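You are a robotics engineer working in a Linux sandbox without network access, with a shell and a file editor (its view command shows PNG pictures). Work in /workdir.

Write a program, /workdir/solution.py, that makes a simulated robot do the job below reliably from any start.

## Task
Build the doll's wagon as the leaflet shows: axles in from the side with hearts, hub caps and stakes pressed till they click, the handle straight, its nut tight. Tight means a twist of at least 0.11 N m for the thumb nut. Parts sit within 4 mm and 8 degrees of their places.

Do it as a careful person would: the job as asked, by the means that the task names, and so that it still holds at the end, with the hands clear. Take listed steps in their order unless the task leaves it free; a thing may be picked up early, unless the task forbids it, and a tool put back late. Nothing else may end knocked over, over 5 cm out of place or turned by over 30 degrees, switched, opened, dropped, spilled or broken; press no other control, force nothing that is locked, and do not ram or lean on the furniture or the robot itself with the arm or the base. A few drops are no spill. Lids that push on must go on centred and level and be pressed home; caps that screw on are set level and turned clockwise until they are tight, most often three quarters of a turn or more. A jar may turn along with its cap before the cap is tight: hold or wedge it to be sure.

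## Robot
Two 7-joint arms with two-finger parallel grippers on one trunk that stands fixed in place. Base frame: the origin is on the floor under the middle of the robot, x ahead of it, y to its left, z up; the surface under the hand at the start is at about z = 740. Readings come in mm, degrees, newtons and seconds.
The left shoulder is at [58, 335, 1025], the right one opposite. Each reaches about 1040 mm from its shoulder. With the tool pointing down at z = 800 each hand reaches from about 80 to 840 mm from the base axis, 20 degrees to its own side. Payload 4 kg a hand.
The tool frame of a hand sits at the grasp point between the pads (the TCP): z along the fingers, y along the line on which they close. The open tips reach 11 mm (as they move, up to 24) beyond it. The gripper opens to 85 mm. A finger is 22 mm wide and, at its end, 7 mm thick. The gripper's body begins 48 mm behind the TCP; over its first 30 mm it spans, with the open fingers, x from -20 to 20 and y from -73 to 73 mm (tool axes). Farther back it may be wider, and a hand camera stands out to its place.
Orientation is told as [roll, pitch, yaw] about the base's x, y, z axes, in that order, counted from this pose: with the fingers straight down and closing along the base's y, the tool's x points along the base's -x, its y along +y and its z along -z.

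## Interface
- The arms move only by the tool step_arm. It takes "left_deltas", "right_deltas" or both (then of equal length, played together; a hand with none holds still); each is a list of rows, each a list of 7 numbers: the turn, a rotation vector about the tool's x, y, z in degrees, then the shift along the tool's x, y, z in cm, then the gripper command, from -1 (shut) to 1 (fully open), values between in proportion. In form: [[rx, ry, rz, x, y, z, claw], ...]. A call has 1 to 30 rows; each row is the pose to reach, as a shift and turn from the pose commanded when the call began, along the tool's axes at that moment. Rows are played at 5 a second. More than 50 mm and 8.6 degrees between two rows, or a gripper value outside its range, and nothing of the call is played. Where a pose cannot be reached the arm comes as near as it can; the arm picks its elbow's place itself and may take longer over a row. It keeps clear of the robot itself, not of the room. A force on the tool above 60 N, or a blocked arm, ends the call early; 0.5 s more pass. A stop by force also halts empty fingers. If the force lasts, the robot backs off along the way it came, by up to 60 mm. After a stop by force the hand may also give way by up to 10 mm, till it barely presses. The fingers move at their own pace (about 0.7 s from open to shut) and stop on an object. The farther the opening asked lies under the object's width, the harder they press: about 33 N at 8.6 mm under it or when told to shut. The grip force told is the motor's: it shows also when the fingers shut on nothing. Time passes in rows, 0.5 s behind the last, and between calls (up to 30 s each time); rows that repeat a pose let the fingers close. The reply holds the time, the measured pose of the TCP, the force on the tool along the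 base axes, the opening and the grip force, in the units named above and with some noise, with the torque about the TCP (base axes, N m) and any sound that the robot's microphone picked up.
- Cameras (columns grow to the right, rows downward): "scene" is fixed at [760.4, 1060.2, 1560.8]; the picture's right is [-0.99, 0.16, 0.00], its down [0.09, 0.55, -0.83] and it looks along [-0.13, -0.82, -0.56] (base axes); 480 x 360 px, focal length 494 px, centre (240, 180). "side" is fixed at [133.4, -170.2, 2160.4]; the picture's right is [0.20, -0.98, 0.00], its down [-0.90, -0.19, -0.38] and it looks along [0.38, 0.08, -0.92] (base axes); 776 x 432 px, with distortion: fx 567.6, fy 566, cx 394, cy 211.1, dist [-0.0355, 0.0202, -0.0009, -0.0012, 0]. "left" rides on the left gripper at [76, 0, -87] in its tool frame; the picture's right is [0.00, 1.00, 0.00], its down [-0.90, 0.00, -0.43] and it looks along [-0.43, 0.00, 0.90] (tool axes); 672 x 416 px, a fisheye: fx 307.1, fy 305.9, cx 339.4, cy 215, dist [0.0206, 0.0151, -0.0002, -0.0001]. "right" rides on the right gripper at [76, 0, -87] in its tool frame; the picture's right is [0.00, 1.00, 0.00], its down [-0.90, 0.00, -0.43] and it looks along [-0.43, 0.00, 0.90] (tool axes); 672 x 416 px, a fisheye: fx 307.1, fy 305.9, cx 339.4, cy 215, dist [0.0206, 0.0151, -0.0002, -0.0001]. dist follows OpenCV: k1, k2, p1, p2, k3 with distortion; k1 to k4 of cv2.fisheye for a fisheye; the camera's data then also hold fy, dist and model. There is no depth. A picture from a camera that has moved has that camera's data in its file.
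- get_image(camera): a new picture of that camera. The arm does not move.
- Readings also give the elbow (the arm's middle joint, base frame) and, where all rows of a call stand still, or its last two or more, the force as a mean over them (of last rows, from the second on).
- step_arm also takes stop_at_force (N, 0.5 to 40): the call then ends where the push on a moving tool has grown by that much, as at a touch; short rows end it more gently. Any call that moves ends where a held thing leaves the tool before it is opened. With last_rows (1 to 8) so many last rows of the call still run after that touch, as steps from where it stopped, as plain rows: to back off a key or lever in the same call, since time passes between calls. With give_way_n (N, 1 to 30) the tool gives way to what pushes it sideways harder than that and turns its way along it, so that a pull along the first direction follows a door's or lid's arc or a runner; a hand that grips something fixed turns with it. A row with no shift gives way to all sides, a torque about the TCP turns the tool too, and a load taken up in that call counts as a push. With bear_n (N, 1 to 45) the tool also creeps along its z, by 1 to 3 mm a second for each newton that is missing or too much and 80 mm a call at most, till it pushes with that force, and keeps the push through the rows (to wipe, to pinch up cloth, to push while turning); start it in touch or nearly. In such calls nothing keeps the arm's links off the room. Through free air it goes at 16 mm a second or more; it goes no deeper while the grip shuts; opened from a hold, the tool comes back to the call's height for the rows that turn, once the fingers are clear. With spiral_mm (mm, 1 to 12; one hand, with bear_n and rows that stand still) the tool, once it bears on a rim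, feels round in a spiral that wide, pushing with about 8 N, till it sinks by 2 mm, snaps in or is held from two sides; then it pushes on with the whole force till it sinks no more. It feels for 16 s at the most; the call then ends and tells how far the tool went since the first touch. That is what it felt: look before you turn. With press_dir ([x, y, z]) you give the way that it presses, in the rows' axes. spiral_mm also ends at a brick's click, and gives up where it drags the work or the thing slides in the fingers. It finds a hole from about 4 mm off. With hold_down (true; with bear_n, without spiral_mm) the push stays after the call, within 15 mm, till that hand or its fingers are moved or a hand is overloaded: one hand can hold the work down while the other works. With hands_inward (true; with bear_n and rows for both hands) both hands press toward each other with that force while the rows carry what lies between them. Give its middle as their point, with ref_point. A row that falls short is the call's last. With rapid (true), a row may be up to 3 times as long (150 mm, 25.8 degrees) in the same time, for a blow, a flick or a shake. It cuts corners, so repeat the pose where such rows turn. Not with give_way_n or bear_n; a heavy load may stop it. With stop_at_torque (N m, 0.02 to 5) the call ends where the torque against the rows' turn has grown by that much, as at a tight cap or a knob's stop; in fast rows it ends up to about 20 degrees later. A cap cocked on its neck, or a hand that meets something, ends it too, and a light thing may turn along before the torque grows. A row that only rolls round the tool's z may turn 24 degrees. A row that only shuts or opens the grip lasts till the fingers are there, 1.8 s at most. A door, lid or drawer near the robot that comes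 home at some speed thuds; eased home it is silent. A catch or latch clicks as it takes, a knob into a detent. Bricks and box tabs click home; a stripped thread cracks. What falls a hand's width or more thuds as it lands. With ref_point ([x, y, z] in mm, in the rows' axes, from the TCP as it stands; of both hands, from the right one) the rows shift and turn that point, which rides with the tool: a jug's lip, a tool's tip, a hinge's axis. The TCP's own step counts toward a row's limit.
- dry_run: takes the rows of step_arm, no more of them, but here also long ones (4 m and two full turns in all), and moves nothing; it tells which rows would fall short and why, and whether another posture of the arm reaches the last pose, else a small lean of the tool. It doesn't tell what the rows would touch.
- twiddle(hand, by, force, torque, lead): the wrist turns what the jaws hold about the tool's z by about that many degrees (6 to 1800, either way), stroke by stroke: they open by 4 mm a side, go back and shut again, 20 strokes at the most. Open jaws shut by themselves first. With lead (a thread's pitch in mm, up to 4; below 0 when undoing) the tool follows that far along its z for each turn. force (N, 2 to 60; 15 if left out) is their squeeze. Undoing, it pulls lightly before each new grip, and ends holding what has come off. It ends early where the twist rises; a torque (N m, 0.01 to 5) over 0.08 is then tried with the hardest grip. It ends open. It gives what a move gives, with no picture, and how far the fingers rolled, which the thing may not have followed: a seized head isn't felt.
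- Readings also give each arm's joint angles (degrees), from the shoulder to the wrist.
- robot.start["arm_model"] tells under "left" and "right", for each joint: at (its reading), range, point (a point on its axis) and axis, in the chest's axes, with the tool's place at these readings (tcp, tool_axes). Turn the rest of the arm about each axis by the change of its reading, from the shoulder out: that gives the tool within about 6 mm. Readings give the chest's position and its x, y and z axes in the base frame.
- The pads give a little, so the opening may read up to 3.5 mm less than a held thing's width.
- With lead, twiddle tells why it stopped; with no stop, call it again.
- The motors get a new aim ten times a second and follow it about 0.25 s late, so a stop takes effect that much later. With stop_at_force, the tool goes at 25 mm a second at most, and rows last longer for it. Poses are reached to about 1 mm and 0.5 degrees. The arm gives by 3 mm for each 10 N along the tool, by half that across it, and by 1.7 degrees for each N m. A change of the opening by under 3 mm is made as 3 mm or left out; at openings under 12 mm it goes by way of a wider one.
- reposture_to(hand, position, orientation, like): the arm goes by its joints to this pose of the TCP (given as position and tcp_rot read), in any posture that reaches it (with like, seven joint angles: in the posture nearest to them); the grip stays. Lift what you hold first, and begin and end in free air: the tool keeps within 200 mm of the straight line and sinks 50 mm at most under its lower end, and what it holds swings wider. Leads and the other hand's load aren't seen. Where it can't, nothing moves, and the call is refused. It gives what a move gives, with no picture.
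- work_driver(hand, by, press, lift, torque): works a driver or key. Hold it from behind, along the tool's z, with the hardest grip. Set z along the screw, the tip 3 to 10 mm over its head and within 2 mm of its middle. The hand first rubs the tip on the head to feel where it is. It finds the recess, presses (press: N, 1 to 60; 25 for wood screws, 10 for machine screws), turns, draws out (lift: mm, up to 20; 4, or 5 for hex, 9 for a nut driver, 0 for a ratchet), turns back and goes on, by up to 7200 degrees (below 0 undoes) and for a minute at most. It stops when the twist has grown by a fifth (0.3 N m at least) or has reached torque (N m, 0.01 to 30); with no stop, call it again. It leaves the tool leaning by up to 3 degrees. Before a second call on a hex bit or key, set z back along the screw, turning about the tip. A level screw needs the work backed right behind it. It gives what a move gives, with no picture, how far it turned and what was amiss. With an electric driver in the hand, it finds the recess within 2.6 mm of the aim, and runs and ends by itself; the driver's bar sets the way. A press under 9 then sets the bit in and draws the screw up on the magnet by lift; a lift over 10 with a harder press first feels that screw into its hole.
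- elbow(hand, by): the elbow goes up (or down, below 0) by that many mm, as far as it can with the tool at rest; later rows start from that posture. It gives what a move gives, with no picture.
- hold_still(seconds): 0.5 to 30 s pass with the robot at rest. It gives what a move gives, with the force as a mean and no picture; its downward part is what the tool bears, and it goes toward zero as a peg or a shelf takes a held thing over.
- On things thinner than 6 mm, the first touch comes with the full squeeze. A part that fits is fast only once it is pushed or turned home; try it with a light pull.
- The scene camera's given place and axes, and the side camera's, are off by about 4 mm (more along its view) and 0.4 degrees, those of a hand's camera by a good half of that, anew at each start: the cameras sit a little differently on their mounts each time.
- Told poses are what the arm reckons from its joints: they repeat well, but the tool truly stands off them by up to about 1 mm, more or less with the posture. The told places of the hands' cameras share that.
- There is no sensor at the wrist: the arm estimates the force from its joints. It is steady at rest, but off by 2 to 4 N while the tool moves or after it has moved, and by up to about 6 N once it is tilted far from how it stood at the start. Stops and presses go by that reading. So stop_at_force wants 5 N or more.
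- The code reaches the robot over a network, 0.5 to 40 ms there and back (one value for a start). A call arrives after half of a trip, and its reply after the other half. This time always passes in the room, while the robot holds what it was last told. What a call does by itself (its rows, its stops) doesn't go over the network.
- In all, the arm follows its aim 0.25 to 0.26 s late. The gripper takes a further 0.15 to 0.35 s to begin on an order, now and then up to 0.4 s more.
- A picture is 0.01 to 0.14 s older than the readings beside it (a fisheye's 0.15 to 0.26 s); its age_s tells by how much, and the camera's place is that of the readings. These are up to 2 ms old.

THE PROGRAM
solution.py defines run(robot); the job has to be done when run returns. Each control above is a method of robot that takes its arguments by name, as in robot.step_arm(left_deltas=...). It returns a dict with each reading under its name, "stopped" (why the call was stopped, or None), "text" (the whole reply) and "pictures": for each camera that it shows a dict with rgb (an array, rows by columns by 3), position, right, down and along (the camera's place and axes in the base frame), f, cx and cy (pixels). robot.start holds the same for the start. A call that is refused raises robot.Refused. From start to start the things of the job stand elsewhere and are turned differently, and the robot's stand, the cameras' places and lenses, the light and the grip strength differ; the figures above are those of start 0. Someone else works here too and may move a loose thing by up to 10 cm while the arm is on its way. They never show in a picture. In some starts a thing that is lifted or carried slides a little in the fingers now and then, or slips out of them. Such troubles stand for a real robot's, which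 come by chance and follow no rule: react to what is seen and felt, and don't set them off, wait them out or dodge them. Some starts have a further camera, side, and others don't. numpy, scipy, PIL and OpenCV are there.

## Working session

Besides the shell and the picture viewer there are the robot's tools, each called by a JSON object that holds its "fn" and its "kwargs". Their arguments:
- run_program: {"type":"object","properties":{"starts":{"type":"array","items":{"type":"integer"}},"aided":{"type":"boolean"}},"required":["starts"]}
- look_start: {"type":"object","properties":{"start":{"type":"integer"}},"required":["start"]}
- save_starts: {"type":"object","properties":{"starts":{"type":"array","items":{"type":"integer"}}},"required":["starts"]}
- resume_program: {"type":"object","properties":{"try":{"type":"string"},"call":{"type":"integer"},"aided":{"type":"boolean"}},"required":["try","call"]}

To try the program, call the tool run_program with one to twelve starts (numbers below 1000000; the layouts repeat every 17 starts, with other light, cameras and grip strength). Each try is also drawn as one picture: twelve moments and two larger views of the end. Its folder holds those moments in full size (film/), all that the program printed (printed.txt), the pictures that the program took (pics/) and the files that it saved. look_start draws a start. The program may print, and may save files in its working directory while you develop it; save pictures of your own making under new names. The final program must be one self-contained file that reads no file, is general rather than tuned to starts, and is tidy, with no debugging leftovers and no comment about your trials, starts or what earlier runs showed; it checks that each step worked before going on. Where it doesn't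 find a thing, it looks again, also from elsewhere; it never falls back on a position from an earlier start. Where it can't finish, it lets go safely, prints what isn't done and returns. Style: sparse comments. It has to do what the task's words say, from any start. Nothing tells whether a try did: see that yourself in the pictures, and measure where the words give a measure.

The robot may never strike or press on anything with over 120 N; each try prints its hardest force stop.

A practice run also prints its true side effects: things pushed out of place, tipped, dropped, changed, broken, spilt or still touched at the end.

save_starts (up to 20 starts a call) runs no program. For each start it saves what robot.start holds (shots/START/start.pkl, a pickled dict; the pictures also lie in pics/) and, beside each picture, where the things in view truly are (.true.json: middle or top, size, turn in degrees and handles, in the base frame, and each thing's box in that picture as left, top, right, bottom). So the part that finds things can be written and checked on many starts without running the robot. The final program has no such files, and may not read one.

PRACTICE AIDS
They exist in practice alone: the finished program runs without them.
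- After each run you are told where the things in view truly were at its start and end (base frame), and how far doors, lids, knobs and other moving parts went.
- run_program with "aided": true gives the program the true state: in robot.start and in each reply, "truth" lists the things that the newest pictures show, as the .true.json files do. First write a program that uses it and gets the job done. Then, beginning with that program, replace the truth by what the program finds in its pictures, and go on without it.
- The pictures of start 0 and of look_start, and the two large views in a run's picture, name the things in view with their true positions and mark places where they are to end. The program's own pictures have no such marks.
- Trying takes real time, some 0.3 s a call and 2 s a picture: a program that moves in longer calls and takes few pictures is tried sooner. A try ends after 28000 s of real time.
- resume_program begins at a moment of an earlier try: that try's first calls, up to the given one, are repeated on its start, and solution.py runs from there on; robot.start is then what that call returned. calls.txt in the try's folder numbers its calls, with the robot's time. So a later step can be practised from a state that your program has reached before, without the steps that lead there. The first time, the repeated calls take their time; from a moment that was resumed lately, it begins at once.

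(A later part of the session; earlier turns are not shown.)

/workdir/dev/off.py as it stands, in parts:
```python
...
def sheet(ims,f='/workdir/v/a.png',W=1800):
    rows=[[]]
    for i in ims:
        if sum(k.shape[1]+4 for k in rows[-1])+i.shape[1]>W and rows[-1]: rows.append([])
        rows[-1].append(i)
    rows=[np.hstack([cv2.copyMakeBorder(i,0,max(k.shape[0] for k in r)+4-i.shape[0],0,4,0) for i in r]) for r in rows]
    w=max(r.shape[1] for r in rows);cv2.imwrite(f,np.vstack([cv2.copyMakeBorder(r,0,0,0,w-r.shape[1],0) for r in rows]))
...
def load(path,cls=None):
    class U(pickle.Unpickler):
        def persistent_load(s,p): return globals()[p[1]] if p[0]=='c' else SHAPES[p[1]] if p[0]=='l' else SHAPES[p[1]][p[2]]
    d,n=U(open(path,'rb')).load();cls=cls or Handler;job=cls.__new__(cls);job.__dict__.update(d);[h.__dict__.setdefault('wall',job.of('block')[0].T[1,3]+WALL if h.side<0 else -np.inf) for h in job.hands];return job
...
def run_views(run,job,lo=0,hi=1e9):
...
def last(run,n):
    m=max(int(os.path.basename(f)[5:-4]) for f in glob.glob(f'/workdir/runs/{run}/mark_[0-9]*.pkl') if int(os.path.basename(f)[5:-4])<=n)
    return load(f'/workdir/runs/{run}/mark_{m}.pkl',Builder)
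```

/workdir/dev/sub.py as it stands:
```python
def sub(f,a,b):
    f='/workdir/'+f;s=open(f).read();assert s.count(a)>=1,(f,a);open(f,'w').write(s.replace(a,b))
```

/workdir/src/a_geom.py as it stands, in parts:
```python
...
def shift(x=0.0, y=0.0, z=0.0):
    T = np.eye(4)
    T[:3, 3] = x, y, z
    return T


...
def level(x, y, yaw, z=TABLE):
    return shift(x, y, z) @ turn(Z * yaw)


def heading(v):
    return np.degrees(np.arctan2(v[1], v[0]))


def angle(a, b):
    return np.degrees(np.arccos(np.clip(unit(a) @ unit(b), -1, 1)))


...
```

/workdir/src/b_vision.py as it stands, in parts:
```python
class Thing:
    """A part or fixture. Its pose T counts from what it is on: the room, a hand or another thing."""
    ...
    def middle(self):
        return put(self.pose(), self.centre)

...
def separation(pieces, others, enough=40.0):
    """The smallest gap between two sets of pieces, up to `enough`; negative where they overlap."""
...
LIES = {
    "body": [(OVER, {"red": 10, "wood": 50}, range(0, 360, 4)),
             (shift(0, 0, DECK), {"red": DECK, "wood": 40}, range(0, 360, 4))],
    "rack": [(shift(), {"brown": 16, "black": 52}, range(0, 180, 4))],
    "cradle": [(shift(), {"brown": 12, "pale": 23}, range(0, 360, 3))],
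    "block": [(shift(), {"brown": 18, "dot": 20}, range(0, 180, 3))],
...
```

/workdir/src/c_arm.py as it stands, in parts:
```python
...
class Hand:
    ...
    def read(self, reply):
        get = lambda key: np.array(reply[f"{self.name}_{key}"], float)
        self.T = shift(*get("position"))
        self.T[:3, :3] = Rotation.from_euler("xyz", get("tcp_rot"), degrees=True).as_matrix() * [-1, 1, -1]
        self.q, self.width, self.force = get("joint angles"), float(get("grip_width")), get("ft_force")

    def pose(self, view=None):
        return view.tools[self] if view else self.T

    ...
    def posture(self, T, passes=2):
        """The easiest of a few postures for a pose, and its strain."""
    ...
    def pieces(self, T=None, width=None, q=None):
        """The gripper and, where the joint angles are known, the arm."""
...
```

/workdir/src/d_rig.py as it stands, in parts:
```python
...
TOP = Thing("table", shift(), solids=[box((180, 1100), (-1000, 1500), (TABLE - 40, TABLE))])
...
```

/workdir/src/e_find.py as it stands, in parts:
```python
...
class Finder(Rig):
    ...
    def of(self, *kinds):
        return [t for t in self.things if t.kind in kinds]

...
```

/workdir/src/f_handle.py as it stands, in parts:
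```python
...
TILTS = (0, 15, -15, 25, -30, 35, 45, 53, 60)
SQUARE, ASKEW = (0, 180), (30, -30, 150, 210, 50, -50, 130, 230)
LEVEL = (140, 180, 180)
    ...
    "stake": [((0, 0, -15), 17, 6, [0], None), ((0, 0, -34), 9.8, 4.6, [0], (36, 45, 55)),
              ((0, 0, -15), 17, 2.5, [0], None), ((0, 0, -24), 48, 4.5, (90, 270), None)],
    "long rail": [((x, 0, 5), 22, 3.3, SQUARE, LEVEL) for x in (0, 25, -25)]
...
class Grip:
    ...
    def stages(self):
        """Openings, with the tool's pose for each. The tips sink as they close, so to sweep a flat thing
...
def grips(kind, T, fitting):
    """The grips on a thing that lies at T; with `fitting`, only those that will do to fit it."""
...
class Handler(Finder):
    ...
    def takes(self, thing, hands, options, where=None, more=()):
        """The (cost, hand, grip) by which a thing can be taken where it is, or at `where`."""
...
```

View /workdir/runs/049_start2015/film.png

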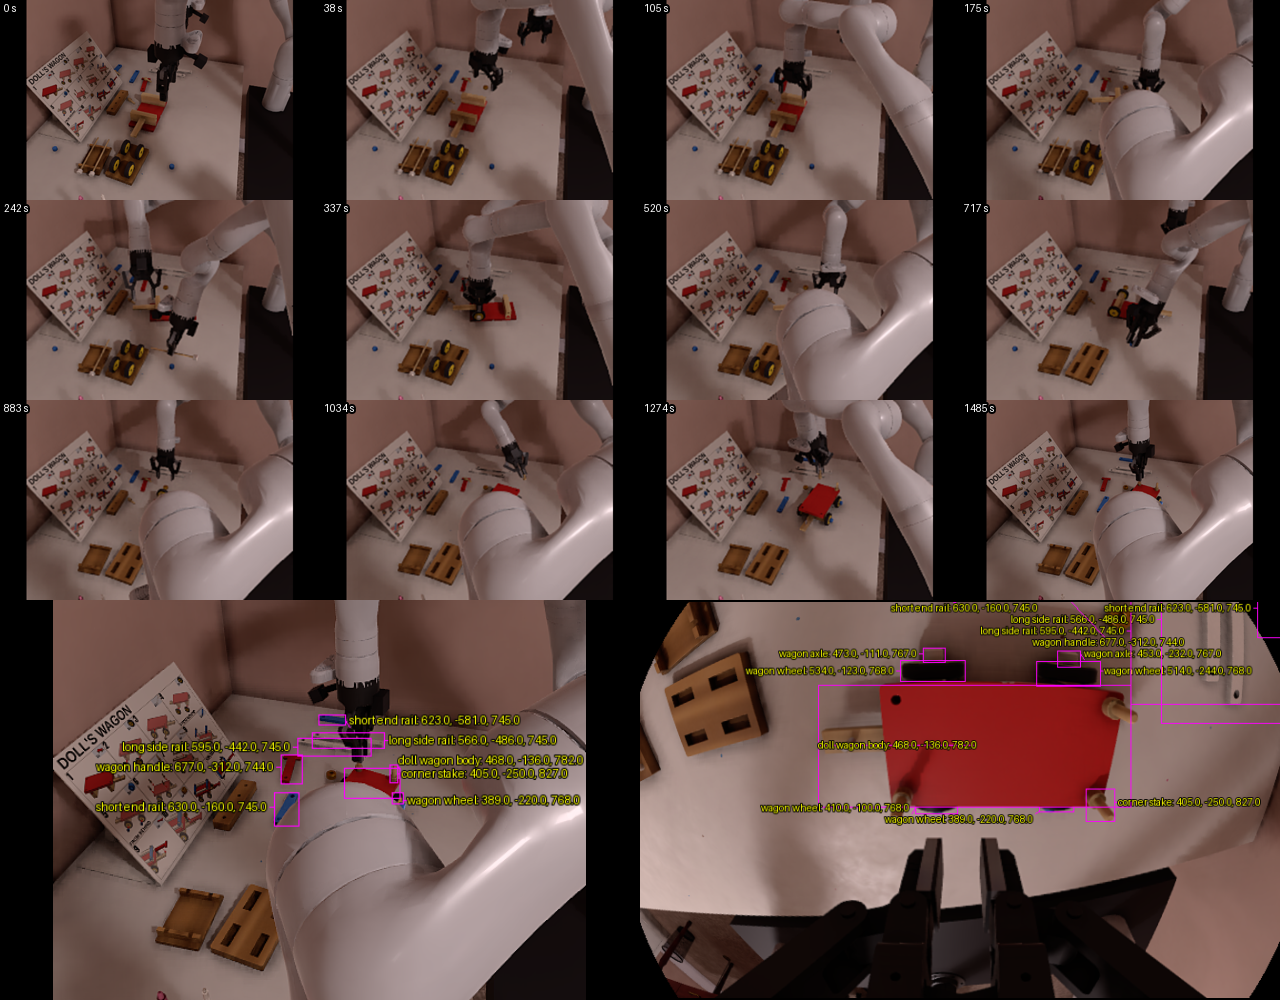

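```bash
cd /workdir; cat dev/off.py; H=60 W=170 ./tr 049_start2015 568 600; cat src/e_find.py
```

```text
import sys,pickle,json,glob,time,os,warnings
src=''.join(open(f).read() for f in sorted(glob.glob('/workdir/src/[a-y]_*.py')))
exec(compile(src,'lib','exec'))
np.set_printoptions(precision=2,suppress=True,linewidth=170)
class Rob: pass
def hands_of(start):
    r=Rob();r.start=pickle.load(open(f'/workdir/shots/{start}/start.pkl','rb'));return {n:Hand(r.start,n) for n in('left','right')},r
def old_views(run,start):
    H,r=hands_of(start);V=[]
    for n in H: V.append(View(H[n],r.start['pictures'][n],H.values()));V[-1].tag='start'
    for l in pickle.load(open(f'/workdir/runs/{run}/log.pkl','rb')):
        for h in H.values():
            if h.name+'_position' in l['o']: h.read(l['o'])
        v=View(H[l['hand']],l['pic'],H.values());v.tag=l['tag'];V.append(v)
    return H,V
def truth(start):
    T={}
    for f in glob.glob(f'/workdir/shots/{start}/pics/*.true.json'):
        for t in json.load(open(f))['things']: T[t['name'],tuple(t['centre'])]=t
    return list(T.values())
def draw(v,things,others,scale=3,crop=True,reach=2,pad=25):
    im=cv2.resize(np.clip(v.rgb[...,::-1]*190,0,255).astype(np.uint8),None,fx=scale,fy=scale,interpolation=cv2.INTER_CUBIC);U=[]
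    for t in things:
        P,out,tg,found,idx=v.edges(t,others,reach)
        uv=v.project(put(t.pose(v),P));U.append(uv)
        for u,n,g,f in zip(uv,out,tg,found):
            e=g-u@n;c=(0,255,0) if f and abs(e)<1.3 else (255,0,255)
            cv2.circle(im,tuple(((u+.5)*scale*16-8).astype(int)),16,c,-1,cv2.LINE_AA,4)
    U=np.vstack(U)
    if crop and len(U):
        a=np.maximum(U.min(0)-pad,0).astype(int)*scale;b=(U.max(0)+pad).astype(int)*scale;im=im[a[1]:b[1],a[0]:b[0]]
    return im[::-1,::-1].copy()
def sheet(ims,f='/workdir/v/a.png',W=1800):
    rows=[[]]
    for i in ims:
        if sum(k.shape[1]+4 for k in rows[-1])+i.shape[1]>W and rows[-1]: rows.append([])
        rows[-1].append(i)
    rows=[np.hstack([cv2.copyMakeBorder(i,0,max(k.shape[0] for k in r)+4-i.shape[0],0,4,0) for i in r]) for r in rows]
    w=max(r.shape[1] for r in rows);cv2.imwrite(f,np.vstack([cv2.copyMakeBorder(r,0,0,0,w-r.shape[1],0) for r in rows]))
def pic_views(run,start):
    H,r=hands_of(start);V=[]
    for f in sorted(glob.glob(f'/workdir/runs/{run}/pics/*_left.json')+glob.glob(f'/workdir/runs/{run}/pics/*_right.json')):
        p=json.load(open(f));p['rgb']=cv2.imread(f[:-4]+'png')[...,::-1];h=H[f[:-5].split('_')[-1]]
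        h.T=frame(p['position'],p['along'],p['right'])@inv(MOUNT);h.q=None;V.append(View(h,p,[h]))
    return H,V
def load(path,cls=None):
    class U(pickle.Unpickler):
        def persistent_load(s,p): return globals()[p[1]] if p[0]=='c' else SHAPES[p[1]] if p[0]=='l' else SHAPES[p[1]][p[2]]
    d,n=U(open(path,'rb')).load();cls=cls or Handler;job=cls.__new__(cls);job.__dict__.update(d);[h.__dict__.setdefault('wall',job.of('block')[0].T[1,3]+WALL if h.side<0 else -np.inf) for h in job.hands];return job
def why(job,h,t,G,poses):
  for g in G:
    for P in poses:
      for T in (P@g.T,P@g.T@HOVER):
        q,s=h.posture(T);pc=h.pieces(T,g.opening,q)
        gaps={o.kind+str(i):round(separation(pc,o.pieces(),12),1) for i,o in enumerate(job.things+job.fixed+[TOP])}
        print(T[:3,3],None if q is None else q.round(),round(s,2),{k:float(v) for k,v in gaps.items() if v<12})
def run_views(run,job,lo=0,hi=1e9):
    d=glob.glob(f'/workdir/runs/{run}*')[0];f=open(d+'/views.pkl','rb');V=[]
    import hashlib
    pics={}
    for p in glob.glob(d+'/pics/*_left.png')+glob.glob(d+'/pics/*_right.png'):
        n=int(os.path.basename(p).split('_')[0])
        if lo-3<=n<=hi*1.2: im=np.ascontiguousarray(cv2.imread(p)[...,::-1]);pics[hashlib.md5(im.tobytes()).hexdigest()]=im
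    while True:
        try: r=pickle.load(f)
        except EOFError: break
        if lo<=r['n']<=hi and ('jpg' in r or r['md5'] in pics):
            for h in job.hands: h.T,h.q,h.width,h.mount,h.tint=r['hands'][h.name]
            v=View(getattr(job,r['hand']),dict(r['pic'],rgb=cv2.imdecode(r['jpg'],1) if 'jpg' in r else pics[r['md5']]),job.hands);v.n=r['n'];V.append(v)
    return V
def last(run,n):
    m=max(int(os.path.basename(f)[5:-4]) for f in glob.glob(f'/workdir/runs/{run}/mark_[0-9]*.pkl') if int(os.path.basename(f)[5:-4])<=n)
    return load(f'/workdir/runs/{run}/mark_{m}.pkl',Builder)
568 fit#75 recognise stake ok moved [0.2 1. 0. ] at [ 909. -386.5 747.5] 
568 STEP rear right stake
573 fit#76 see_body body on - q=0.95 ok moved [-0.1 -0.1 -0. ] [-0. -0. 0.] 
573 > take right short rail [ 872.9 -391.4 745. ] slant 145 at [-38.1 3.7 27.9] open 73 pen 2.7
581 fit#78 reach short rail on - q=0.98 ok moved [ 0.4 1.5 -0. ] [-0. -0. 0.1] 
592 > set_down right short rail [ 898.8 -404.3 802.9]


# ---------------------------------------------------------------- finding the parts

KIT = {"body": 1, "rack": 1, "cradle": 1, "long rail": 2, "short rail": 2, "handle": 1, "nut": 1, "cap": 2}
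FLATS = ("long rail", "short rail", "handle")
CROSSING = [{"wheel", "axle"}] + [{"stake", kind} for kind in FLATS]


def guesses(thing):
    """Poses to start a fit from: a wheel may lean, an axle may be farther along its line or the other way round."""
    if thing.kind == "wheel" and thing.on is None and abs(thing.T[2, 2]) < 0.1:
        foot, across = thing.middle() - 28 * Z, unit(np.cross(Z, thing.T[:3, 2]))
        return [thing.T] + [about(foot + h * Z, turn(across * a)) @ thing.T for a in (-17, 17) for h in (0, 46)]
    if thing.kind != "axle":
        return [thing.T]
    ways = [thing.T] + [about(thing.middle(), turn(Z * 180)) @ thing.T] * (thing.on is None)
    return [T @ shift(0, 0, z) for T in ways for z in (0, -6, 6, -12, 12, -18, 18)]


def nearest(views, thing):
    return sorted(views, key=lambda view: norm(view.pose()[:2, 3] - thing.middle()[:2]))[:6]


def apart(thing, T, rivals):
    centres = put(T, [s.centre for s in thing.solids])
    return all(s.distance(put(inv(R), centres)).min() > 1 for s, R in rivals)


class Finder(Rig):
    """Keeps track of where the things are."""

    def of(self, *kinds):
        return [t for t in self.things if t.kind in kinds]

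    def match(self, thing, views, give=FLAT, reach=8, beside=None):
        """Fits a thing, with one `beside` it, to the views; returns the share of its outline that matched and a score."""
        hits, count = fit({thing: give, **({beside: STILL} if beside else {})}, views, self.scene(), reach)[0]
        return hits / max(count, 15), 1.7 * hits - 0.7 * count

    def match_best(self, thing, poses, views, *how):
        """The same from the best of several first guesses."""
        results = [(self.match(thing, views, *how), thing.T) for thing.T in poses]
        result, thing.T = max(results, key=lambda result: result[0][1])
        return result

    def check(self, thing, views, give=FLAT, reach=10, least=0.5):
        """Fits a thing to the views; where they do not show it, it keeps its pose and False is returned."""
        before = thing.T
        if self.match(thing, views, give, reach)[0] < least:
            thing.T = before
            return False
        return True

    def doubt(self, thing, views):
        """Fits a thing that should not have moved; True if the views show that it has."""
        before = thing.T
        share, score = self.match(thing, views, STILL, 5)
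        thing.T = thing.T if share > 0.45 else before
        return score < -12

    def candidates(self, thing, lie, views, low, high, floor=0.0):
        """Poses in which the views seem to show the thing, where no other thing is known to be, the best first."""
        T, colours, yaws = lie
        pieces = [(s, T @ inv(thing.pose()) @ P) for t in {thing, *self.load(thing)} for s, P in t.pieces()]
        pieces += [(s, P) for kind, P in CONTENTS.get(thing.kind, []) for s in SHAPES[kind]]
        known = [t for t in self.scene() if not t.rides(thing)]
        rivals = [p for t in known if {t.kind, thing.kind} not in CROSSING for p in t.pieces()]
        for score, P in search(pieces, colours, yaws, views, low, high, known, floor):
            if score > 0.3 and apart(thing, P @ T, rivals):
                rivals += [(s, P @ T) for s in thing.solids]
                yield P @ T

    def lies_plainly(self, thing):
        holder = {"wheel": "rack", "axle": "cradle"}.get(thing.kind)
        out = any(separation(thing.pieces(), t.pieces(), 2) >= 2 for t in self.of(holder))
        lies = LIES[thing.kind][:-1 if out else None]
        return any(abs(put(T, thing.centre)[2] + TABLE - thing.middle()[2]) < 2
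                   and abs(abs(T[2, 2]) - abs(thing.T[2, 2])) < 0.12 for T, *_ in lies)

    def rest(self, thing, views):
        """Fits a loose thing as it lies on the table or, if that cannot be, propped up on something."""
        result, flat = self.match_best(thing, guesses(thing), views), thing.T
        others = [p for t in self.scene() for p in t.pieces()
                  if not t.rides(thing) and t.kind not in CONTENTS and {t.kind, thing.kind} != {"wheel", "axle"}]
        sunk = thing.kind not in FLATS and separation(thing.pieces(), others, 0) < -2
        odd = sunk or not self.lies_plainly(thing)
        if len(views) > 1 and (odd or result[0] < 0.75):
            freed = [self.match(thing, views, FREE, reach) for reach in (14, 6)][-1]
            bed = TOP.pieces() + (others if sunk else [])
            for _ in range(6):
                thing.T = shift(0, 0, separation(thing.pieces(), bed, 0) < -1) @ thing.T
            better = freed[0] > result[0] + 0.15 and self.possible(thing)
            result, thing.T = (freed, thing.T) if odd or better else (result, flat)
        thing.propped = not self.lies_plainly(thing)
        return result

    def possible(self, thing):
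        """Whether a loose thing can lie so: not afloat, not in the table and not in another of its kind."""
        own = [p for t in self.load(thing) for p in t.pieces()]
        alike = [p for t in self.scene() if t.kind == thing.kind and t is not thing for p in t.pieces()]
        rests = separation(own, TOP.pieces(), 0) > -3 and separation(own, self.clutter(thing) + TOP.pieces() * (thing.kind == "wheel"), 4) < 4
        return apart(thing, thing.T, alike) and (rests or self.lies_plainly(thing))

    def likely(self, thing, views, low, high, count):
        """So many candidates for each way that a thing may lie: on the table, on a rail or on the wagon."""
        floors = [0, 10] if thing.kind == "stake" else [0]
        if self.body.T[2, 3] > TABLE + 50 and thing is not self.body:
            floors.append(DECK)
        return [T for lie in LIES[thing.kind] for floor in floors
                for T in itertools.islice(self.candidates(thing, lie, views, low, high, floor), count)]

    def recognise(self, thing, views, spot, radius, count=3):
        """Gives a loose thing the pose near a spot that suits the views best; False if none does."""
        low, high = np.maximum(spot[:2] - radius, self.low - 60), np.minimum(spot[:2] + radius, self.high + 60)
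        poses = [thing.T] + self.likely(thing, views, low, np.maximum(high, low), count)
        least = 0.4 * thing.solids[0].radius
        best = least, thing.T, thing.propped
        for thing.T in poses:
            share, score = self.rest(thing, nearest(views, thing))
            score *= 0.85 if thing.propped else 1
            if share > (0.62 if thing.kind == "wheel" else 0.5) and score > best[0] and self.possible(thing):
                best = score, thing.T, thing.propped
        _, thing.T, thing.propped = best
        return best[0] > least

    def has_moved(self, thing, views):
        """Whether the views show a loose thing at a new place, which it is then given."""
        T, before = thing.T, thing.middle()
        doubted, thing.T = self.doubt(thing, views), T
        return doubted and self.recognise(thing, views, before, 110) and norm(thing.middle() - before) > 8

    def watch(self, spot, count=2, distance=260):
        """Pictures of a spot from different sides: one from above, then aslant."""
        views, idle = [], sorted(self.idle(), key=lambda hand: norm(hand.shoulder - spot))
        for hand, yaw in itertools.product(idle, (60, 150, 300, 240, 20)):
            if len(views) < count:
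                stances = [(heading(spot - hand.shoulder) + hand.side * (yaw + a), tilt)
                           for tilt in ((-12, -22, 0, 30) if views else (10, -10, 30, -25)) for a in (0, 20, -20)]
                views += filter(None, [self.look_at(hand, spot, distance, stances, 0.2)])
        return views

    def sweep(self, offset):
        """Pictures from above, each hand's of its half of the table."""
        places = [(430, 360, 20), (770, 350, 20), (680, 110, 40), (420, 110, 100)]
        stances = [(turned, tilt) for tilt in (15, 5, -8, -20) for turned in (0, 25, -20, 50)]
        views = [self.look_at(hand, np.array([x - offset, self.middle + (y + offset) * hand.side, TABLE]), 340,
                              [((yaw + offset + a) * hand.side, b) for a, b in stances])
                 for hand in self.idle() for x, y, yaw in places]
        return [v for v in views if v]

    def hints(self, thing):
        """Spots where a thing may be: where it was last, then whatever looks like it on the table."""
        yield np.r_[thing.middle()[:2], TABLE + 10]
        for offset in (0, 70):
            views = self.sweep(offset)
            if self.recognise(thing, views, self.body.middle(), 900, 5):
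                yield thing.middle()
            yield from [put(T, thing.centre) for T in self.likely(thing, views, self.low, self.high, 1)]

    def locate(self, thing):
        thing.lost, last = True, thing.T
        for spot in self.hints(thing):
            views = self.watch(spot)
            for other in self.scene()[:-1]:
                near = norm((other.middle() - spot)[:2]) < 110 + other.solids[0].radius
                if near and other.on is None and other.kind not in ("block", *CONTENTS):
                    self.has_moved(other, views)
            if self.recognise(thing, views, spot, 170):
                there = thing.middle()
                if norm((there - spot)[:2]) < 60 or self.recognise(thing, self.watch(there), there, 40):
                    thing.lost = False
                    return
        thing.T = last
        raise Trouble(f"the {thing.kind} is nowhere to be seen")

    def find_block(self):
        views = [View(h, self.robot.start["pictures"][h.name], self.hands) for h in self.hands]
        block = Thing("block", shift())
        for x, y, yaw in ((680, 110, 30), (720, 50, 60), (640, 180, 0)):
            views += filter(None, [self.look_at(h, np.array([x, y * h.side - 60, TABLE]), 380, [(yaw * h.side, 0)])
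                                   for h in self.hands])
            for block.T in self.candidates(block, LIES["block"][0], views, (620, -400), (860, 250)):
                if self.match(block, views[2:])[0] > 0.3:
                    return block, views
        raise Trouble("the work place is not in view")

    def survey(self):
        """Finds all things and, from them, how the cameras sit on the hands."""
        self.things, self.fixed = [], [TRUNK]
        block, views = self.find_block()
        self.things.append(block)
        self.fixed.append(furniture(block))
        self.middle = block.T[1, 3]
        self.right.wall = self.middle + WALL
        self.low, self.high = np.array([200, self.middle - 520]), np.array([980, self.middle + 560])
        for offset in (0, 70):
            views += self.sweep(offset)
            for kind, count in KIT.items():
                found = self.candidates(Thing(kind, shift()), LIES[kind][0], views, self.low, self.high)
                for T in itertools.islice(found, count - len(self.of(kind))):
                    self.things += [Thing(kind, T)] + [Thing(k, T @ P) for k, P in CONTENTS.get(kind, [])]
            missing = [kind for kind, count in KIT.items() if len(self.of(kind)) < count]
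            if not missing:
                break
        else:
            raise Trouble(f"not found: {', '.join(missing)}")
        self.body = self.of("body")[0]
        marks = dict.fromkeys(self.of("body", "block", "cap", *FLATS), FLAT)
        for hand in (self.right, self.left):
            s = hand.side
            for yaw, tilt in ((110, -15), (190, 30), (260, -10)):
                stances = [(s * (yaw + a), tilt * b) for b in (1, 0.5, 0) for a in (0, -25, 25)]
                views += filter(None, [self.look_at(hand, self.body.middle() + (-30, 30 * s, 0), 230, stances)])
            fit(marks, [v for v in views[2:] if v.hand is hand], self.scene(), tune=True)
        for thing in self.things:
            if thing.kind in FLATS:
                self.recognise(thing, nearest(views[2:], thing), thing.middle(), 30)
            else:
                self.match(thing, nearest(views[2:], thing), *[(2, 2, 0, 0, 0, 2), 4] * (thing.kind == "wheel"))
        for _ in CORNERS:
            stake = Thing("stake", self.body.T)
            self.things.append(stake)
            stake.lost = True
            if self.recognise(stake, views[2:], self.body.middle(), 900, 5):
                stake.lost = False
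            else:
                self.locate(stake)
```

```bash
cd /workdir; cat tr; grep -E "^\[(57[3-9]|58[0-9]|59[0-9]|60[0-5]) " runs/049_start2015/log.txt | cut -c1-170; cat > /tmp/a.py <<'E'
exec(open('/workdir/dev/off.py').read())
job=last('049_start2015',568)
for t in job.things: print(t.kind,t.middle(),round(heading(t.pose()[:3,2 if t.kind=='stake' else 0])),t.propped)
print(job.right.shoulder,job.right.bones,job.right.stem,job.right.limits)
E
python3 /tmp/a.py
```

```text
#!/bin/bash
# tr run from to : trace between call numbers
./lg $1 'fit#|TROUBLE|> |FORCE|STEP|INJ|left the' 999 | awk -v a=$2 -v b=$3 '{n=substr($1,2)+0} n>=a && n<=b' | grep -v "${SKIP:-doubt.*ok}" | sed -e "s/\['.*'\([a-z_]*:[0-9]*\)', '\([a-z_]*:[0-9]*\)'\]/\1 \2/; s/^\[\([0-9]*\) [0-9]*s\]/\1/; s/{'stop_at_force': \([0-9]*\)}/f\1/; s/stopped in//; s/(.* hand): //" | cut -c1-${W:-150} | head -${H:-40}
[573 1100s] fit#76 see_body body on - q=0.95 ok moved [-0.1 -0.1 -0. ] [-0. -0.  0.] 
[573 1100s] > take right short rail  [ 872.9 -391.4  745. ] slant 145 at [-38.1   3.7  27.9] open 73 pen 2.7
[574 1102s]     step_ r 3 [ 462.7 -135.8  959.3] w 73.7 F [ 1.1  1.1 -1.2] q [ 29  26   9  89  -7  69 -29]   
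[575 1104s]     step_ r 5 [ 563.9 -151.4  931. ] w 73.7 F [ 0.   2.3 -1.7] q [ 18  35   6  80 -14  65  -6]   
[576 1106s]     step_ r 5 [ 681.4 -214.2  892.5] w 73.7 F [-0.8  2.1  0.5] q [  2  46  -1  68 -17  60  20]   
[577 1108s]     step_ r 5 [ 780.7 -325.9  855.1] w 73.7 F [-0.3  1.9  0.6] q [-13  57  -9  57 -19  54  46]   
[578 1109s]     step_ r 5 [ 837.4 -450.5  820.4] w 73.7 F [ 0.6  2.4 -1.2] q [-25  67 -16  47 -19  49  68]   
[579 1111s]     repos r 0 [ 836.8 -451.1  822. ] w 73.7 F [ 0.   1.7 -2.1] q [-20  66  -2  47 -35  52  75]   
[581 1112s] fit#77 doubt body q=0.00 ok moved [0. 0. 0.] [ 0. -0. -0.] 
[581 1112s] fit#78 reach short rail on - q=0.98 ok moved [ 0.4  1.5 -0. ] [-0.  -0.   0.1] 
[582 1113s]     step_ r 3 [ 836.6 -451.1  821.7] w 73.7 F [ 0.1  1.6 -2.1] q [-20  66  -2  47 -35  52  75]   
[583 1115s]     step_ r 5 [ 853.3 -436.8  792.2] w 73.7 F [-0.7 -0.7  0.2] q [-19  70  -1  43 -35  51  73]   
[584 1117s]     step_ r 7 [ 869.  -425.4  763.1] w 73.7 F [-0.4  0.6  0. ] q [-17  75  -1  38 -35  51  72] {'stop_at_force': 12}  
[585 1118s]     step_ r 3 [ 869.3 -425.8  763.4] w 60.9 F [ 0.   0.7 -0.6] q [-17  74  -2  38 -35  50  72]   
[586 1120s]     step_ r 4 [ 868.  -426.2  765.5] w 60.9 F [ 0.2  0.9 -0.4] q [-18  74  -2  39 -35  50  73] {'stop_at_force': 12}  
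[587 1121s]     step_ r 3 [ 868.  -426.2  765.5] w 47.6 F [-0.5  1.5 -0.9] q [-18  74  -2  39 -35  50  73]   
[588 1122s]     step_ r 4 [ 867.4 -427.2  766.6] w 47.6 F [-0.6  1.8 -0.7] q [-18  74  -2  39 -35  50  73] {'stop_at_force': 12}  
[589 1124s]     step_ r 3 [ 867.2 -427.1  767.1] w 34.8 F [-0.8  1.9 -0.2] q [-18  74  -2  39 -35  50  73]   
[590 1125s]     step_ r 4 [ 866.3 -427.6  768.6] w 34.8 F [-0.5  2.1 -0.3] q [-18  74  -2  40 -35  50  73] {'stop_at_force': 12}  
[591 1127s]     step_ r 3 [ 866.6 -427.4  769.1] w 22.0 F [-0.9  2.3  2.1] q [-18  73  -2  40 -35  50  73]   
[592 1130s]     step_ r 8 [ 866.5 -428.   827. ] w 22.0 F [-0.4  0.3 -0.7] q [-17  69  -1  38 -34  55  69]   
[592 1130s] > set_down right short rail  [ 898.8 -404.3  802.9]
[593 1132s]     step_ r 5 [ 812.2 -442.   821.9] w 22.0 F [-0.4  1.5 -0.2] q [-23  62  -5  58 -40  46  79]   
[594 1133s]     step_ r 4 [ 747.9 -484.   819.8] w 22.0 F [ 0.5  2.1 -1.2] q [-32  55 -11  78 -46  33  87]   
[595 1135s]     repos r 0 [ 749.  -483.3  819.8] w 22.0 F [-0.3  2.3 -0.9] q [-19  54  12  78 -68  44  99]   
[596 1136s]     step_ r 4 [ 662.2 -540.2  816.8] w 22.0 F [ 0.5  0.9 -0.2] q [-26  47   9  98 -80  33 112]   
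[597 1138s]     step_ r 4 [ 569.1 -579.9  814. ] w 22.0 F [ 0.2  1.2 -1. ] q [-30  40  10 113 -97  27 126]   
[598 1139s]     repos r 0 [ 569.4 -579.9  813.5] w 22.0 F [-0.8  1.3 -1. ] q [-21  42  23 113 -98  35 124]   
[599 1142s]     step_ r 7 [ 569.9 -580.   777.8] w 22.0 F [ 0.6  0.6 -1.2] q [ -21   47   23  114 -106   36  132] {'stop_at_force': 12}  
[600 1144s]     step_ r 6 [ 570.4 -580.2  769.6] w 22.0 F [0.6 1.6 0.3] q [ -21   48   23  114 -108   37  134] {'stop_at_force': 8}  
[601 1145s]     step_ r 3 [ 569.9 -580.3  768.9] w 73.7 F [ 0.1  1.8 -1.5] q [ -21   48   23  114 -108   37  134]   
[602 1147s]     step_ r 6 [ 532.7 -580.2  821.5] w 73.1 F [-0.2  0.9 -1.2] q [-23  39  25 119 -99  37 130]   
[603 1148s]     step_ r 3 [ 532.6 -580.3  821.1] w 73.1 F [-0.2  1.  -1.2] q [-23  39  25 119 -99  37 130]   
[605 1149s] fit#79 set_down short rail on - q=0.44 FAIL moved [-4.9 -0.9  0. ] [-0.  -0.  -0.7] 
[605 1149s] > locate short rail [ 610. -580.  745.]
block [ 745.04 -137.14  750.1 ] 0 False
body [ 468.11 -137.18  781.8 ] 79 False
rack [573.68 157.02 748.  ] 175 False
wheel [ 410.98 -100.01  767.2 ] -84 False
wheel [ 510.97 -244.93  767.2 ] -84 False
wheel [ 388.11 -221.88  767.2 ] -84 False
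wheel [ 533.84 -123.06  767.2 ] -84 False
cradle [694.16 175.92 751.5 ] -86 False
axle [ 449.54 -233.41  765.7 ] -84 False
axle [ 472.41 -111.54  765.7 ] -84 False
long rail [ 565.42 -485.15  745.  ] 3 False
long rail [ 594.85 -441.84  745.  ] 0 False
short rail [ 751.07 -362.93  745.  ] 93 False
short rail [ 872.93 -391.44  745.  ] 86 False
handle [ 676.85 -310.56  744.5 ] -81 False
nut [ 564.57 -312.64  747.1 ] 0 False
cap [396.83 -97.35 765.7 ] -84 False
cap [ 373.96 -219.23  765.7 ] -84 False
stake [ 404.14 -250.33  827.2 ] -84 False
stake [ 670.37 -340.7   754.73] 7 True
stake [ 851.76 -358.46  754.58] 0 True
stake [ 909.02 -386.52  747.46] -37 False
[  60.17 -335.24 1024.8 ] (np.float64(420.73585991460413), np.float64(314.37228146936695)) 309.50064177150387 [[-175.  175.]
 [-126.  126.]
 [-175.  175.]
 [   2.  145.]
 [-175.  175.]
 [-117.  117.]
 [-175.  175.]]
```

```bash
cd /workdir; cat > /tmp/a.py <<'E'
exec(open('/workdir/dev/off.py').read())
import collections
def rep(job,t):
    h=job.right;rows=[]
    for g in grips(t.kind,t.pose(),False):
        P=t.pose()@g.twin@g.stages()[0][1]
        q,s=h.posture(P,1)
        if s>=1: continue
        pc=h.pieces(P,g.opening,q)
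        gaps={o.kind+str(i):round(separation(pc,o.pieces(),12),1) for i,o in enumerate(job.things+job.fixed+[TOP])}
        gaps={k:float(v) for k,v in gaps.items() if v<1}
        rows.append((min(gaps.values(),default=1),round(g.penalty,1),g.width,g.opening,round(angle(P[:3,2],-Z)),round(heading(P[:3,2])),round(s,2),gaps))
    print(t.kind,t.middle(),heading(t.pose()[:3,2]),len(rows))
    for r in sorted(rows,key=lambda r:-r[0])[:6]: print('  ',r)
job=last('049_start2015',568)
for t in job.things[-3:]+[job.things[13]]: rep(job,t)
job=last('049_start2015',800)
rep(job,job.things[-1])
V=run_views('049_start2015',job,560,568)+run_views('049_start2015',job,790,796)
sheet([cv2.resize(np.clip(v.rgb[::-1,::-1,::-1]*190,0,255).astype(np.uint8),None,fx=1.3,fy=1.3) for v in V])
E
python3 /tmp/a.py
```

```text
stake [ 670.37 -340.7   754.73] 6.952051634254493 118
   (1, 0.0, 17, 31, 0, -173, 0.0, {})
   (1, 0.6, 17, 24, 0, -173, 0.0, {})
   (1, 0.2, 17, 31, 15, 7, np.float64(0.56), {})
   (1, 0.8, 17, 24, 15, 7, np.float64(0.56), {})
   (1, 0.2, 17, 31, 15, -173, np.float64(0.11), {})
   (1, 0.8, 17, 24, 15, -173, np.float64(0.11), {})
stake [ 851.76 -358.46  754.58] -0.12283956589754823 20
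   (-1.1, 1.7, 9.8, 16.8, 53, 0, np.float64(0.94), {'room23': -1.1})
   (-3.2, 1.1, 9.8, 23.8, 53, 0, np.float64(0.94), {'room23': -3.2})
   (-5.4, 1.3, 9.8, 16.8, 30, 0, np.float64(0.92), {'stake20': 0.2, 'room23': -5.4})
   (-6.5, 0.7, 9.8, 23.8, 30, 0, np.float64(0.92), {'room23': -6.5})
   (-7.2, 0.6, 9.8, 23.8, 25, 0, np.float64(0.37), {'room23': -7.2})
   (-7.6, 1.2, 9.8, 16.8, 25, 0, np.float64(0.37), {'stake20': 0.3, 'room23': -7.6})
stake [ 909.02 -386.52  747.46] -36.94598335851641 26
   (-12.4, 1.0, 17, 31, 35, -37, np.float64(0.45), {'room23': -12.4})
   (-12.4, 1.6, 17, 24, 35, -37, np.float64(0.45), {'room23': -12.4})
   (-12.6, 0.6, 17, 31, 35, -37, np.float64(0.45), {'room23': -12.6})
   (-12.6, 1.2, 17, 24, 35, -37, np.float64(0.45), {'room23': -12.6})
   (-17.1, 1.3, 9.8, 16.8, 30, -37, np.float64(0.61), {'stake21': 0.3, 'room23': -17.1})
   (-18.2, 0.7, 9.8, 23.8, 30, -37, np.float64(0.61), {'room23': -18.2})
short rail [ 872.93 -391.44  745.  ] 174.4604968409864 92
   (1, 2.5, 22, 73.03703703703704, 25, -44, np.float64(0.59), {})
   (1, 3.1, 22, 66.03703703703704, 25, -44, np.float64(0.58), {})
   (1, 2.7, 22, 73.03703703703704, 35, -44, np.float64(0.02), {})
   (1, 3.3, 22, 66.03703703703704, 35, -44, np.float64(0.03), {})
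   (1, 2.9, 22, 73.03703703703704, 45, -44, np.float64(0.25), {})
   (1, 3.5, 22, 66.03703703703704, 45, -44, np.float64(0.25), {})
stake [ 976.73 -397.78  747.46] 137.5109116492621 4
   (-52.6, 1.4, 17, 31, 60, -42, np.float64(0.76), {'room23': -52.6})
   (-52.6, 2.0, 17, 24, 60, -42, np.float64(0.76), {'room23': -52.6})
   (-53.9, 1.0, 17, 31, 60, -42, np.float64(0.78), {'room23': -53.9})
   (-53.9, 1.6, 17, 24, 60, -42, np.float64(0.78), {'room23': -53.9})
```

View /workdir/v/a.png

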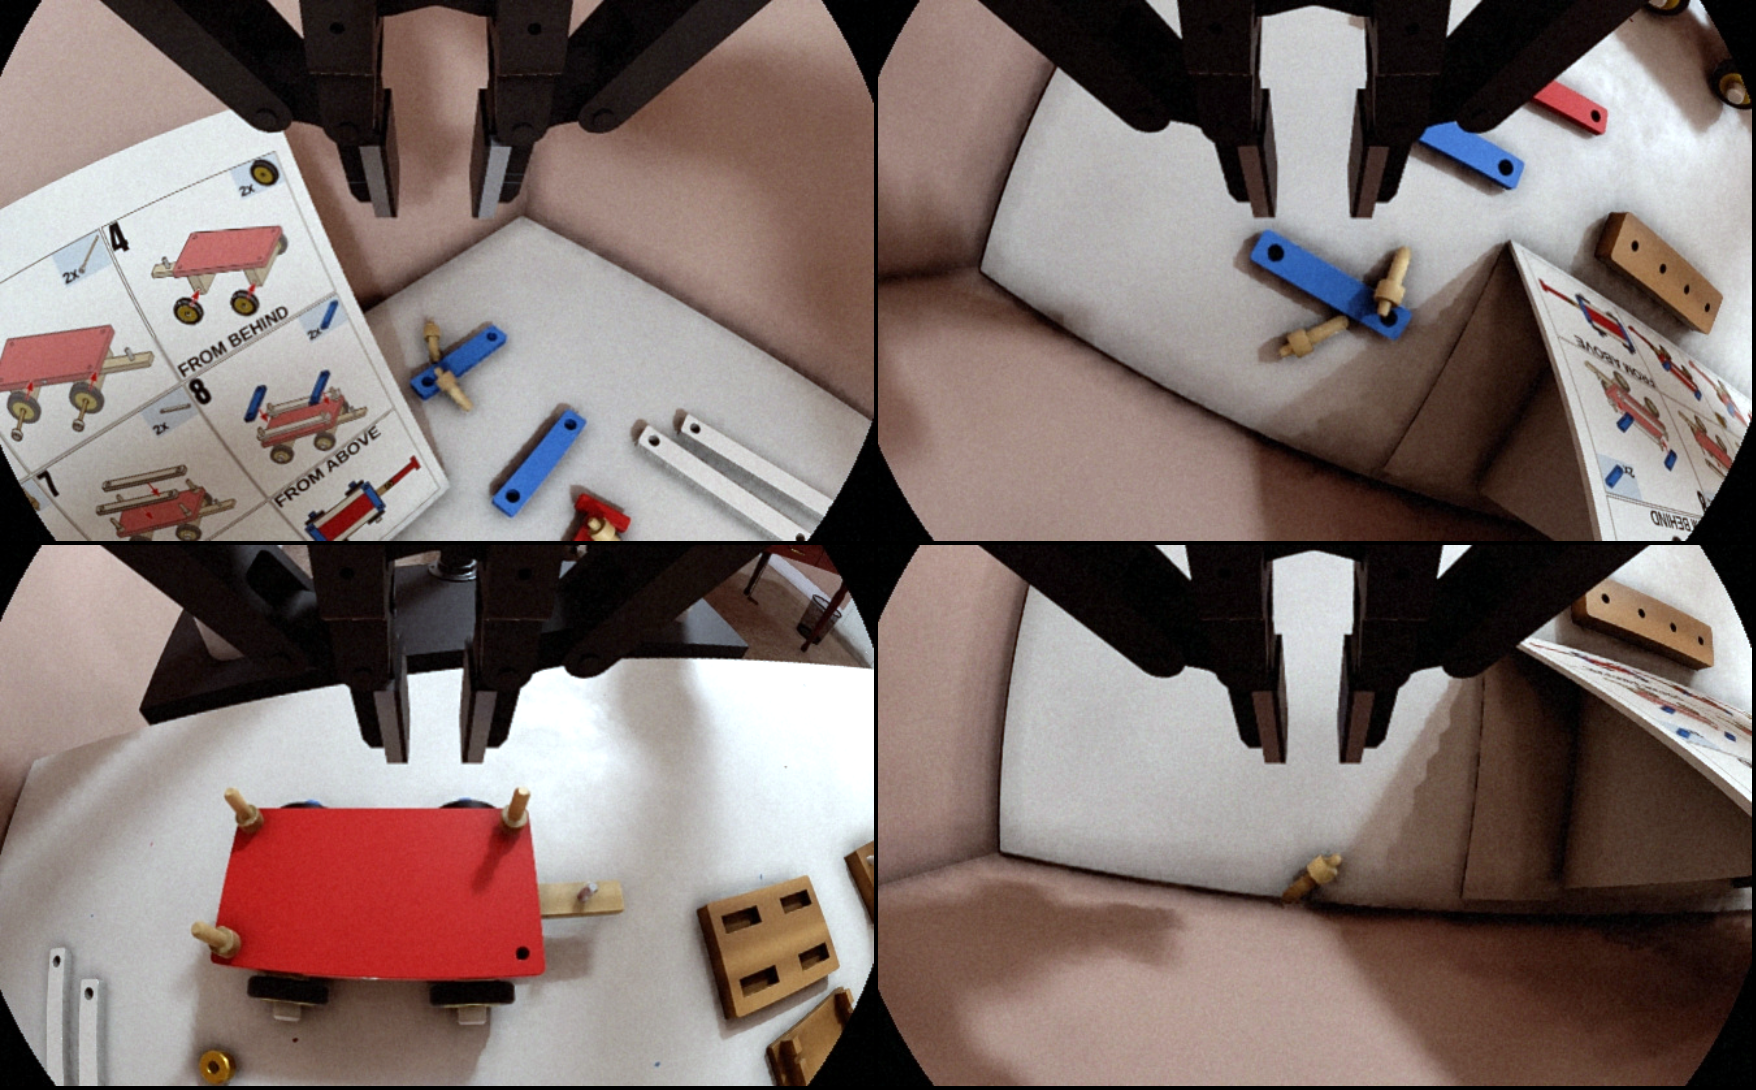

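```bash
cd /workdir; cat > dev/t_cover.py <<'E'
exec(open('/workdir/dev/off.py').read())
job=last('049_start2015',568)
job.things=job.of('block');job.daring=0
for h in job.hands: h.busy=False
m=job.middle
for kind in sys.argv[1:]:
    print(kind,'rows x, cols y-middle; count of 6 headings that can be taken')
    ys=range(-500,520,40)
    print('    ',' '.join(f'{abs(y)//10:2d}' for y in ys))
    for x in range(820,990,25):
        row=[]
        for y in ys:
            n=0;tot=0
            for yaw in range(0,360,60) if kind in('stake','handle') else range(0,180,30):
                t=Thing(kind,level(x,m+y,yaw)@LIES[kind][0][0]);t.T=shift(x-t.middle()[0],m+y-t.middle()[1])@t.T
                if separation(t.pieces(),job.fixed[1].pieces(),0)<0: continue
                tot+=1;n+=next(job.takes(t,job.hands,grips(kind,t.T,False)),None) is not None
            row.append(' .' if tot==0 else '  ' if n==tot else f'{tot-n:2d}')
        print(x,'',' '.join(row),flush=True)
E
grep -n "LIES" -A14 src/b_vision.py | head -40; time python3 dev/t_cover.py stake cap
python3 - <<'E'
import glob,json
R={}
for d in glob.glob('/workdir/shots/*'):
    for f in glob.glob(d+'/pics/*.true.json'):
        for t in json.load(open(f))['things']: R.setdefault(t['name'],set()).add((t['centre'][0],t['centre'][1],d.split('/')[-1]))
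for k,v in R.items(): print(k,sorted(v)[-4:])
E
```

```text
281:LIES = {
282-    "body": [(OVER, {"red": 10, "wood": 50}, range(0, 360, 4)),
283-             (shift(0, 0, DECK), {"red": DECK, "wood": 40}, range(0, 360, 4))],
284-    "rack": [(shift(), {"brown": 16, "black": 52}, range(0, 180, 4))],
285-    "cradle": [(shift(), {"brown": 12, "pale": 23}, range(0, 360, 3))],
286-    "block": [(shift(), {"brown": 18, "dot": 20}, range(0, 180, 3))],
287-    "long rail": [(shift(), {"white": 10, "dot": 10}, np.arange(0, 180, 1.5))],
288-    "short rail": [(shift(), {"blue": 7}, range(0, 180, 4))],
289-    "handle": [(shift(-45), {"red": 6}, range(0, 360, 5))],
290-    "nut": [(shift(), {"brass": 9}, [0]), (shift(-7, 0, 12) @ STANDING, {"brass": 16}, range(0, 180, 20))],
291-    "cap": [(OVER, {"blue": 8}, [0]), (shift(6.5, 0, 8.8) @ STANDING, {"blue": 11}, range(0, 360, 30)),
292-            (shift(0, 0, 13), {"blue": 8}, [0])],
293-    "stake": [(shift(23.8, 0, 10.8) @ turn(Y * 82), {"wood": 9}, range(0, 360, 12))],
294-    "wheel": [(shift(0, 0, 7), {"yellow": 14, "black": 12}, [0])]
295-             + [(shift(0, 0, z) @ STANDING, {"black": z + 18}, range(0, 180, 10)) for z in (28, 34)],
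stake rows x, cols y-middle; count of 6 headings that can be taken
     50 46 42 38 34 30 26 22 18 14 10  6  2  2  6 10 14 18 22 26 30 34 38 42 46 50
820   4                       .  .  .  .  .  .  .  .  .  .  .  .                  
845   4                    1  .  .  .  .  .  .  .  .  .  .  .  .                  
870   4                 2  4  .  .  .  .  .  .  .  .  .  .  .  .  2               
895   4                 2  4  .  .  .  .  .  .  .  .  .  .  .  .  2              2
920   4        2        2  4  .  .  .  .  .  .  .  .  .  .  .  .  2  2           2
945   6  2  2  2  2     2  4  .  .  .  .  .  .  .  .  .  .  .  .  4  2           2
970   6  4  4  4  5  4  4  6  .  .  .  .  .  .  .  .  .  .  .  .  6  6  4  4  4  4
cap rows x, cols y-middle; count of 6 headings that can be taken
     50 46 42 38 34 30 26 22 18 14 10  6  2  2  6 10 14 18 22 26 30 34 38 42 46 50
820                           .  .  .  .  .  .  .  .  .  .  .  .                  
845                           .  .  .  .  .  .  .  .  .  .  .  .                  
870                           .  .  .  .  .  .  .  .  .  .  .  .                  
895                           .  .  .  .  .  .  .  .  .  .  .  .                  
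920                           .  .  .  .  .  .  .  .  .  .  .  .                  
945                           .  .  .  .  .  .  .  .  .  .  .  .                  
970                           .  .  .  .  .  .  .  .  .  .  .  .                  
doll wagon body [(644.0, 26.0, '1702'), (644.0, 26.0, '2'), (655.0, -101.0, '12'), (658.0, -17.0, '14')]
wagon axle [(772.0, 275.0, '1704'), (772.0, 275.0, '4'), (793.0, 268.0, '1705'), (793.0, 268.0, '5')]
wagon wheel [(618.0, 221.0, '1702'), (618.0, 221.0, '2'), (618.0, 301.0, '1702'), (618.0, 301.0, '2')]
long side rail [(662.0, -603.0, '7'), (766.0, -512.0, '12'), (865.0, -311.0, '15'), (870.0, -474.0, '11')]
short end rail [(855.0, -483.0, '1707'), (855.0, -483.0, '7'), (870.0, -336.0, '14'), (873.0, -391.0, '9')]
wagon handle [(677.0, -310.0, '9'), (706.0, -333.0, '12'), (870.0, -280.0, '1'), (870.0, -280.0, '1701')]
hub cap [(805.0, 355.0, '1701'), (807.0, 164.0, '10'), (817.0, 360.0, '16'), (862.0, 179.0, '9')]
corner stake [(803.0, -25.0, '12'), (830.0, 315.0, '14'), (850.0, 274.0, '14'), (908.0, -387.0, '9')]
real	0m46.269s
user	0m46.442s
sys	0m0.020s
```

```bash
cd /workdir; python3 - <<'E'
exec(open('dev/sub.py').read())
sub('src/f_handle.py','''((0, 0, -24), 48, 4.5, (90, 270), None)],''','''((0, 0, -24), 48, 4.5, (90, 270), None),
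              ((0, 0, -15), 17, 6, ASKEW[:4], None)],''')
sub('src/f_handle.py','''(30, -30, 150, 210, 50, -50, 130, 230)''','''(30, -30, 50, -50, 150, 210, 130, 230)''')
E
python3 dev/t_cover.py stake; python3 /tmp/a.py
```

```text
stake rows x, cols y-middle; count of 6 headings that can be taken
     50 46 42 38 34 30 26 22 18 14 10  6  2  2  6 10 14 18 22 26 30 34 38 42 46 50
820                           .  .  .  .  .  .  .  .  .  .  .  .                  
845                           .  .  .  .  .  .  .  .  .  .  .  .                  
870   1                    1  .  .  .  .  .  .  .  .  .  .  .  .                  
895   2                    1  .  .  .  .  .  .  .  .  .  .  .  .                  
920   2                    1  .  .  .  .  .  .  .  .  .  .  .  .                  
945   4                    1  .  .  .  .  .  .  .  .  .  .  .  .                  
970   6  3  1  1  1  2  2  4  .  .  .  .  .  .  .  .  .  .  .  .  4  3  1  1  2  3
stake [ 670.37 -340.7   754.73] 6.952051634254493 220
   (1, 0.0, 17, 31, 0, -173, 0.0, {})
   (1, 0.6, 17, 24, 0, -173, 0.0, {})
   (1, 0.2, 17, 31, 15, 7, np.float64(0.56), {})
   (1, 0.8, 17, 24, 15, 7, np.float64(0.56), {})
   (1, 0.2, 17, 31, 15, -173, np.float64(0.11), {})
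   (1, 0.8, 17, 24, 15, -173, np.float64(0.11), {})
stake [ 851.76 -358.46  754.58] -0.12283956589754823 66
   (1, 3.6, 17, 46.22222222222222, 45, 30, np.float64(0.43), {})
   (1, 3.2, 17, 53.22222222222222, 53, 30, np.float64(0.28), {})
   (1, 3.8, 17, 46.22222222222222, 53, 30, np.float64(0.28), {})
   (1, 3.3, 17, 53.22222222222222, 60, 30, np.float64(0.16), {})
   (1, 3.9, 17, 46.22222222222222, 60, 30, np.float64(0.16), {})
   (1, 3.0, 17, 68.03703703703704, 45, 50, 0.0, {})
stake [ 909.02 -386.52  747.46] -36.94598335851641 40
   (1, 2.9, 17, 68.03703703703704, 35, 13, np.float64(0.4), {})
   (1, 3.5, 17, 61.03703703703704, 35, 13, np.float64(0.4), {})
   (1, 3.0, 17, 68.03703703703704, 45, 13, np.float64(0.94), {})
   (1, 3.6, 17, 61.03703703703704, 45, 13, np.float64(0.94), {})
   (1, 2.8, 17, 68.03703703703704, 30, 13, np.float64(0.4), {})
   (1, 3.4, 17, 61.03703703703704, 30, 13, np.float64(0.39), {})
short rail [ 872.93 -391.44  745.  ] 174.4604968409864 92
   (1, 2.5, 22, 73.03703703703704, 25, -44, np.float64(0.59), {})
   (1, 3.1, 22, 66.03703703703704, 25, -44, np.float64(0.58), {})
   (1, 2.7, 22, 73.03703703703704, 35, -44, np.float64(0.02), {})
   (1, 3.3, 22, 66.03703703703704, 35, -44, np.float64(0.03), {})
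   (1, 2.9, 22, 73.03703703703704, 45, -44, np.float64(0.25), {})
   (1, 3.5, 22, 66.03703703703704, 45, -44, np.float64(0.25), {})
stake [ 976.73 -397.78  747.46] 137.5109116492621 8
   (1, 3.0, 17, 68.03703703703704, 45, 8, np.float64(0.84), {})
   (1, 3.6, 17, 61.03703703703704, 45, 8, np.float64(0.84), {})
   (-7.5, 3.6, 17, 46.22222222222222, 45, -12, np.float64(0.91), {'room23': -7.5})
   (-8.2, 3.0, 17, 53.22222222222222, 45, -12, np.float64(0.91), {'room23': -8.2})
   (-52.6, 1.4, 17, 31, 60, -42, np.float64(0.76), {'room23': -52.6})
   (-52.6, 2.0, 17, 24, 60, -42, np.float64(0.76), {'room23': -52.6})
```

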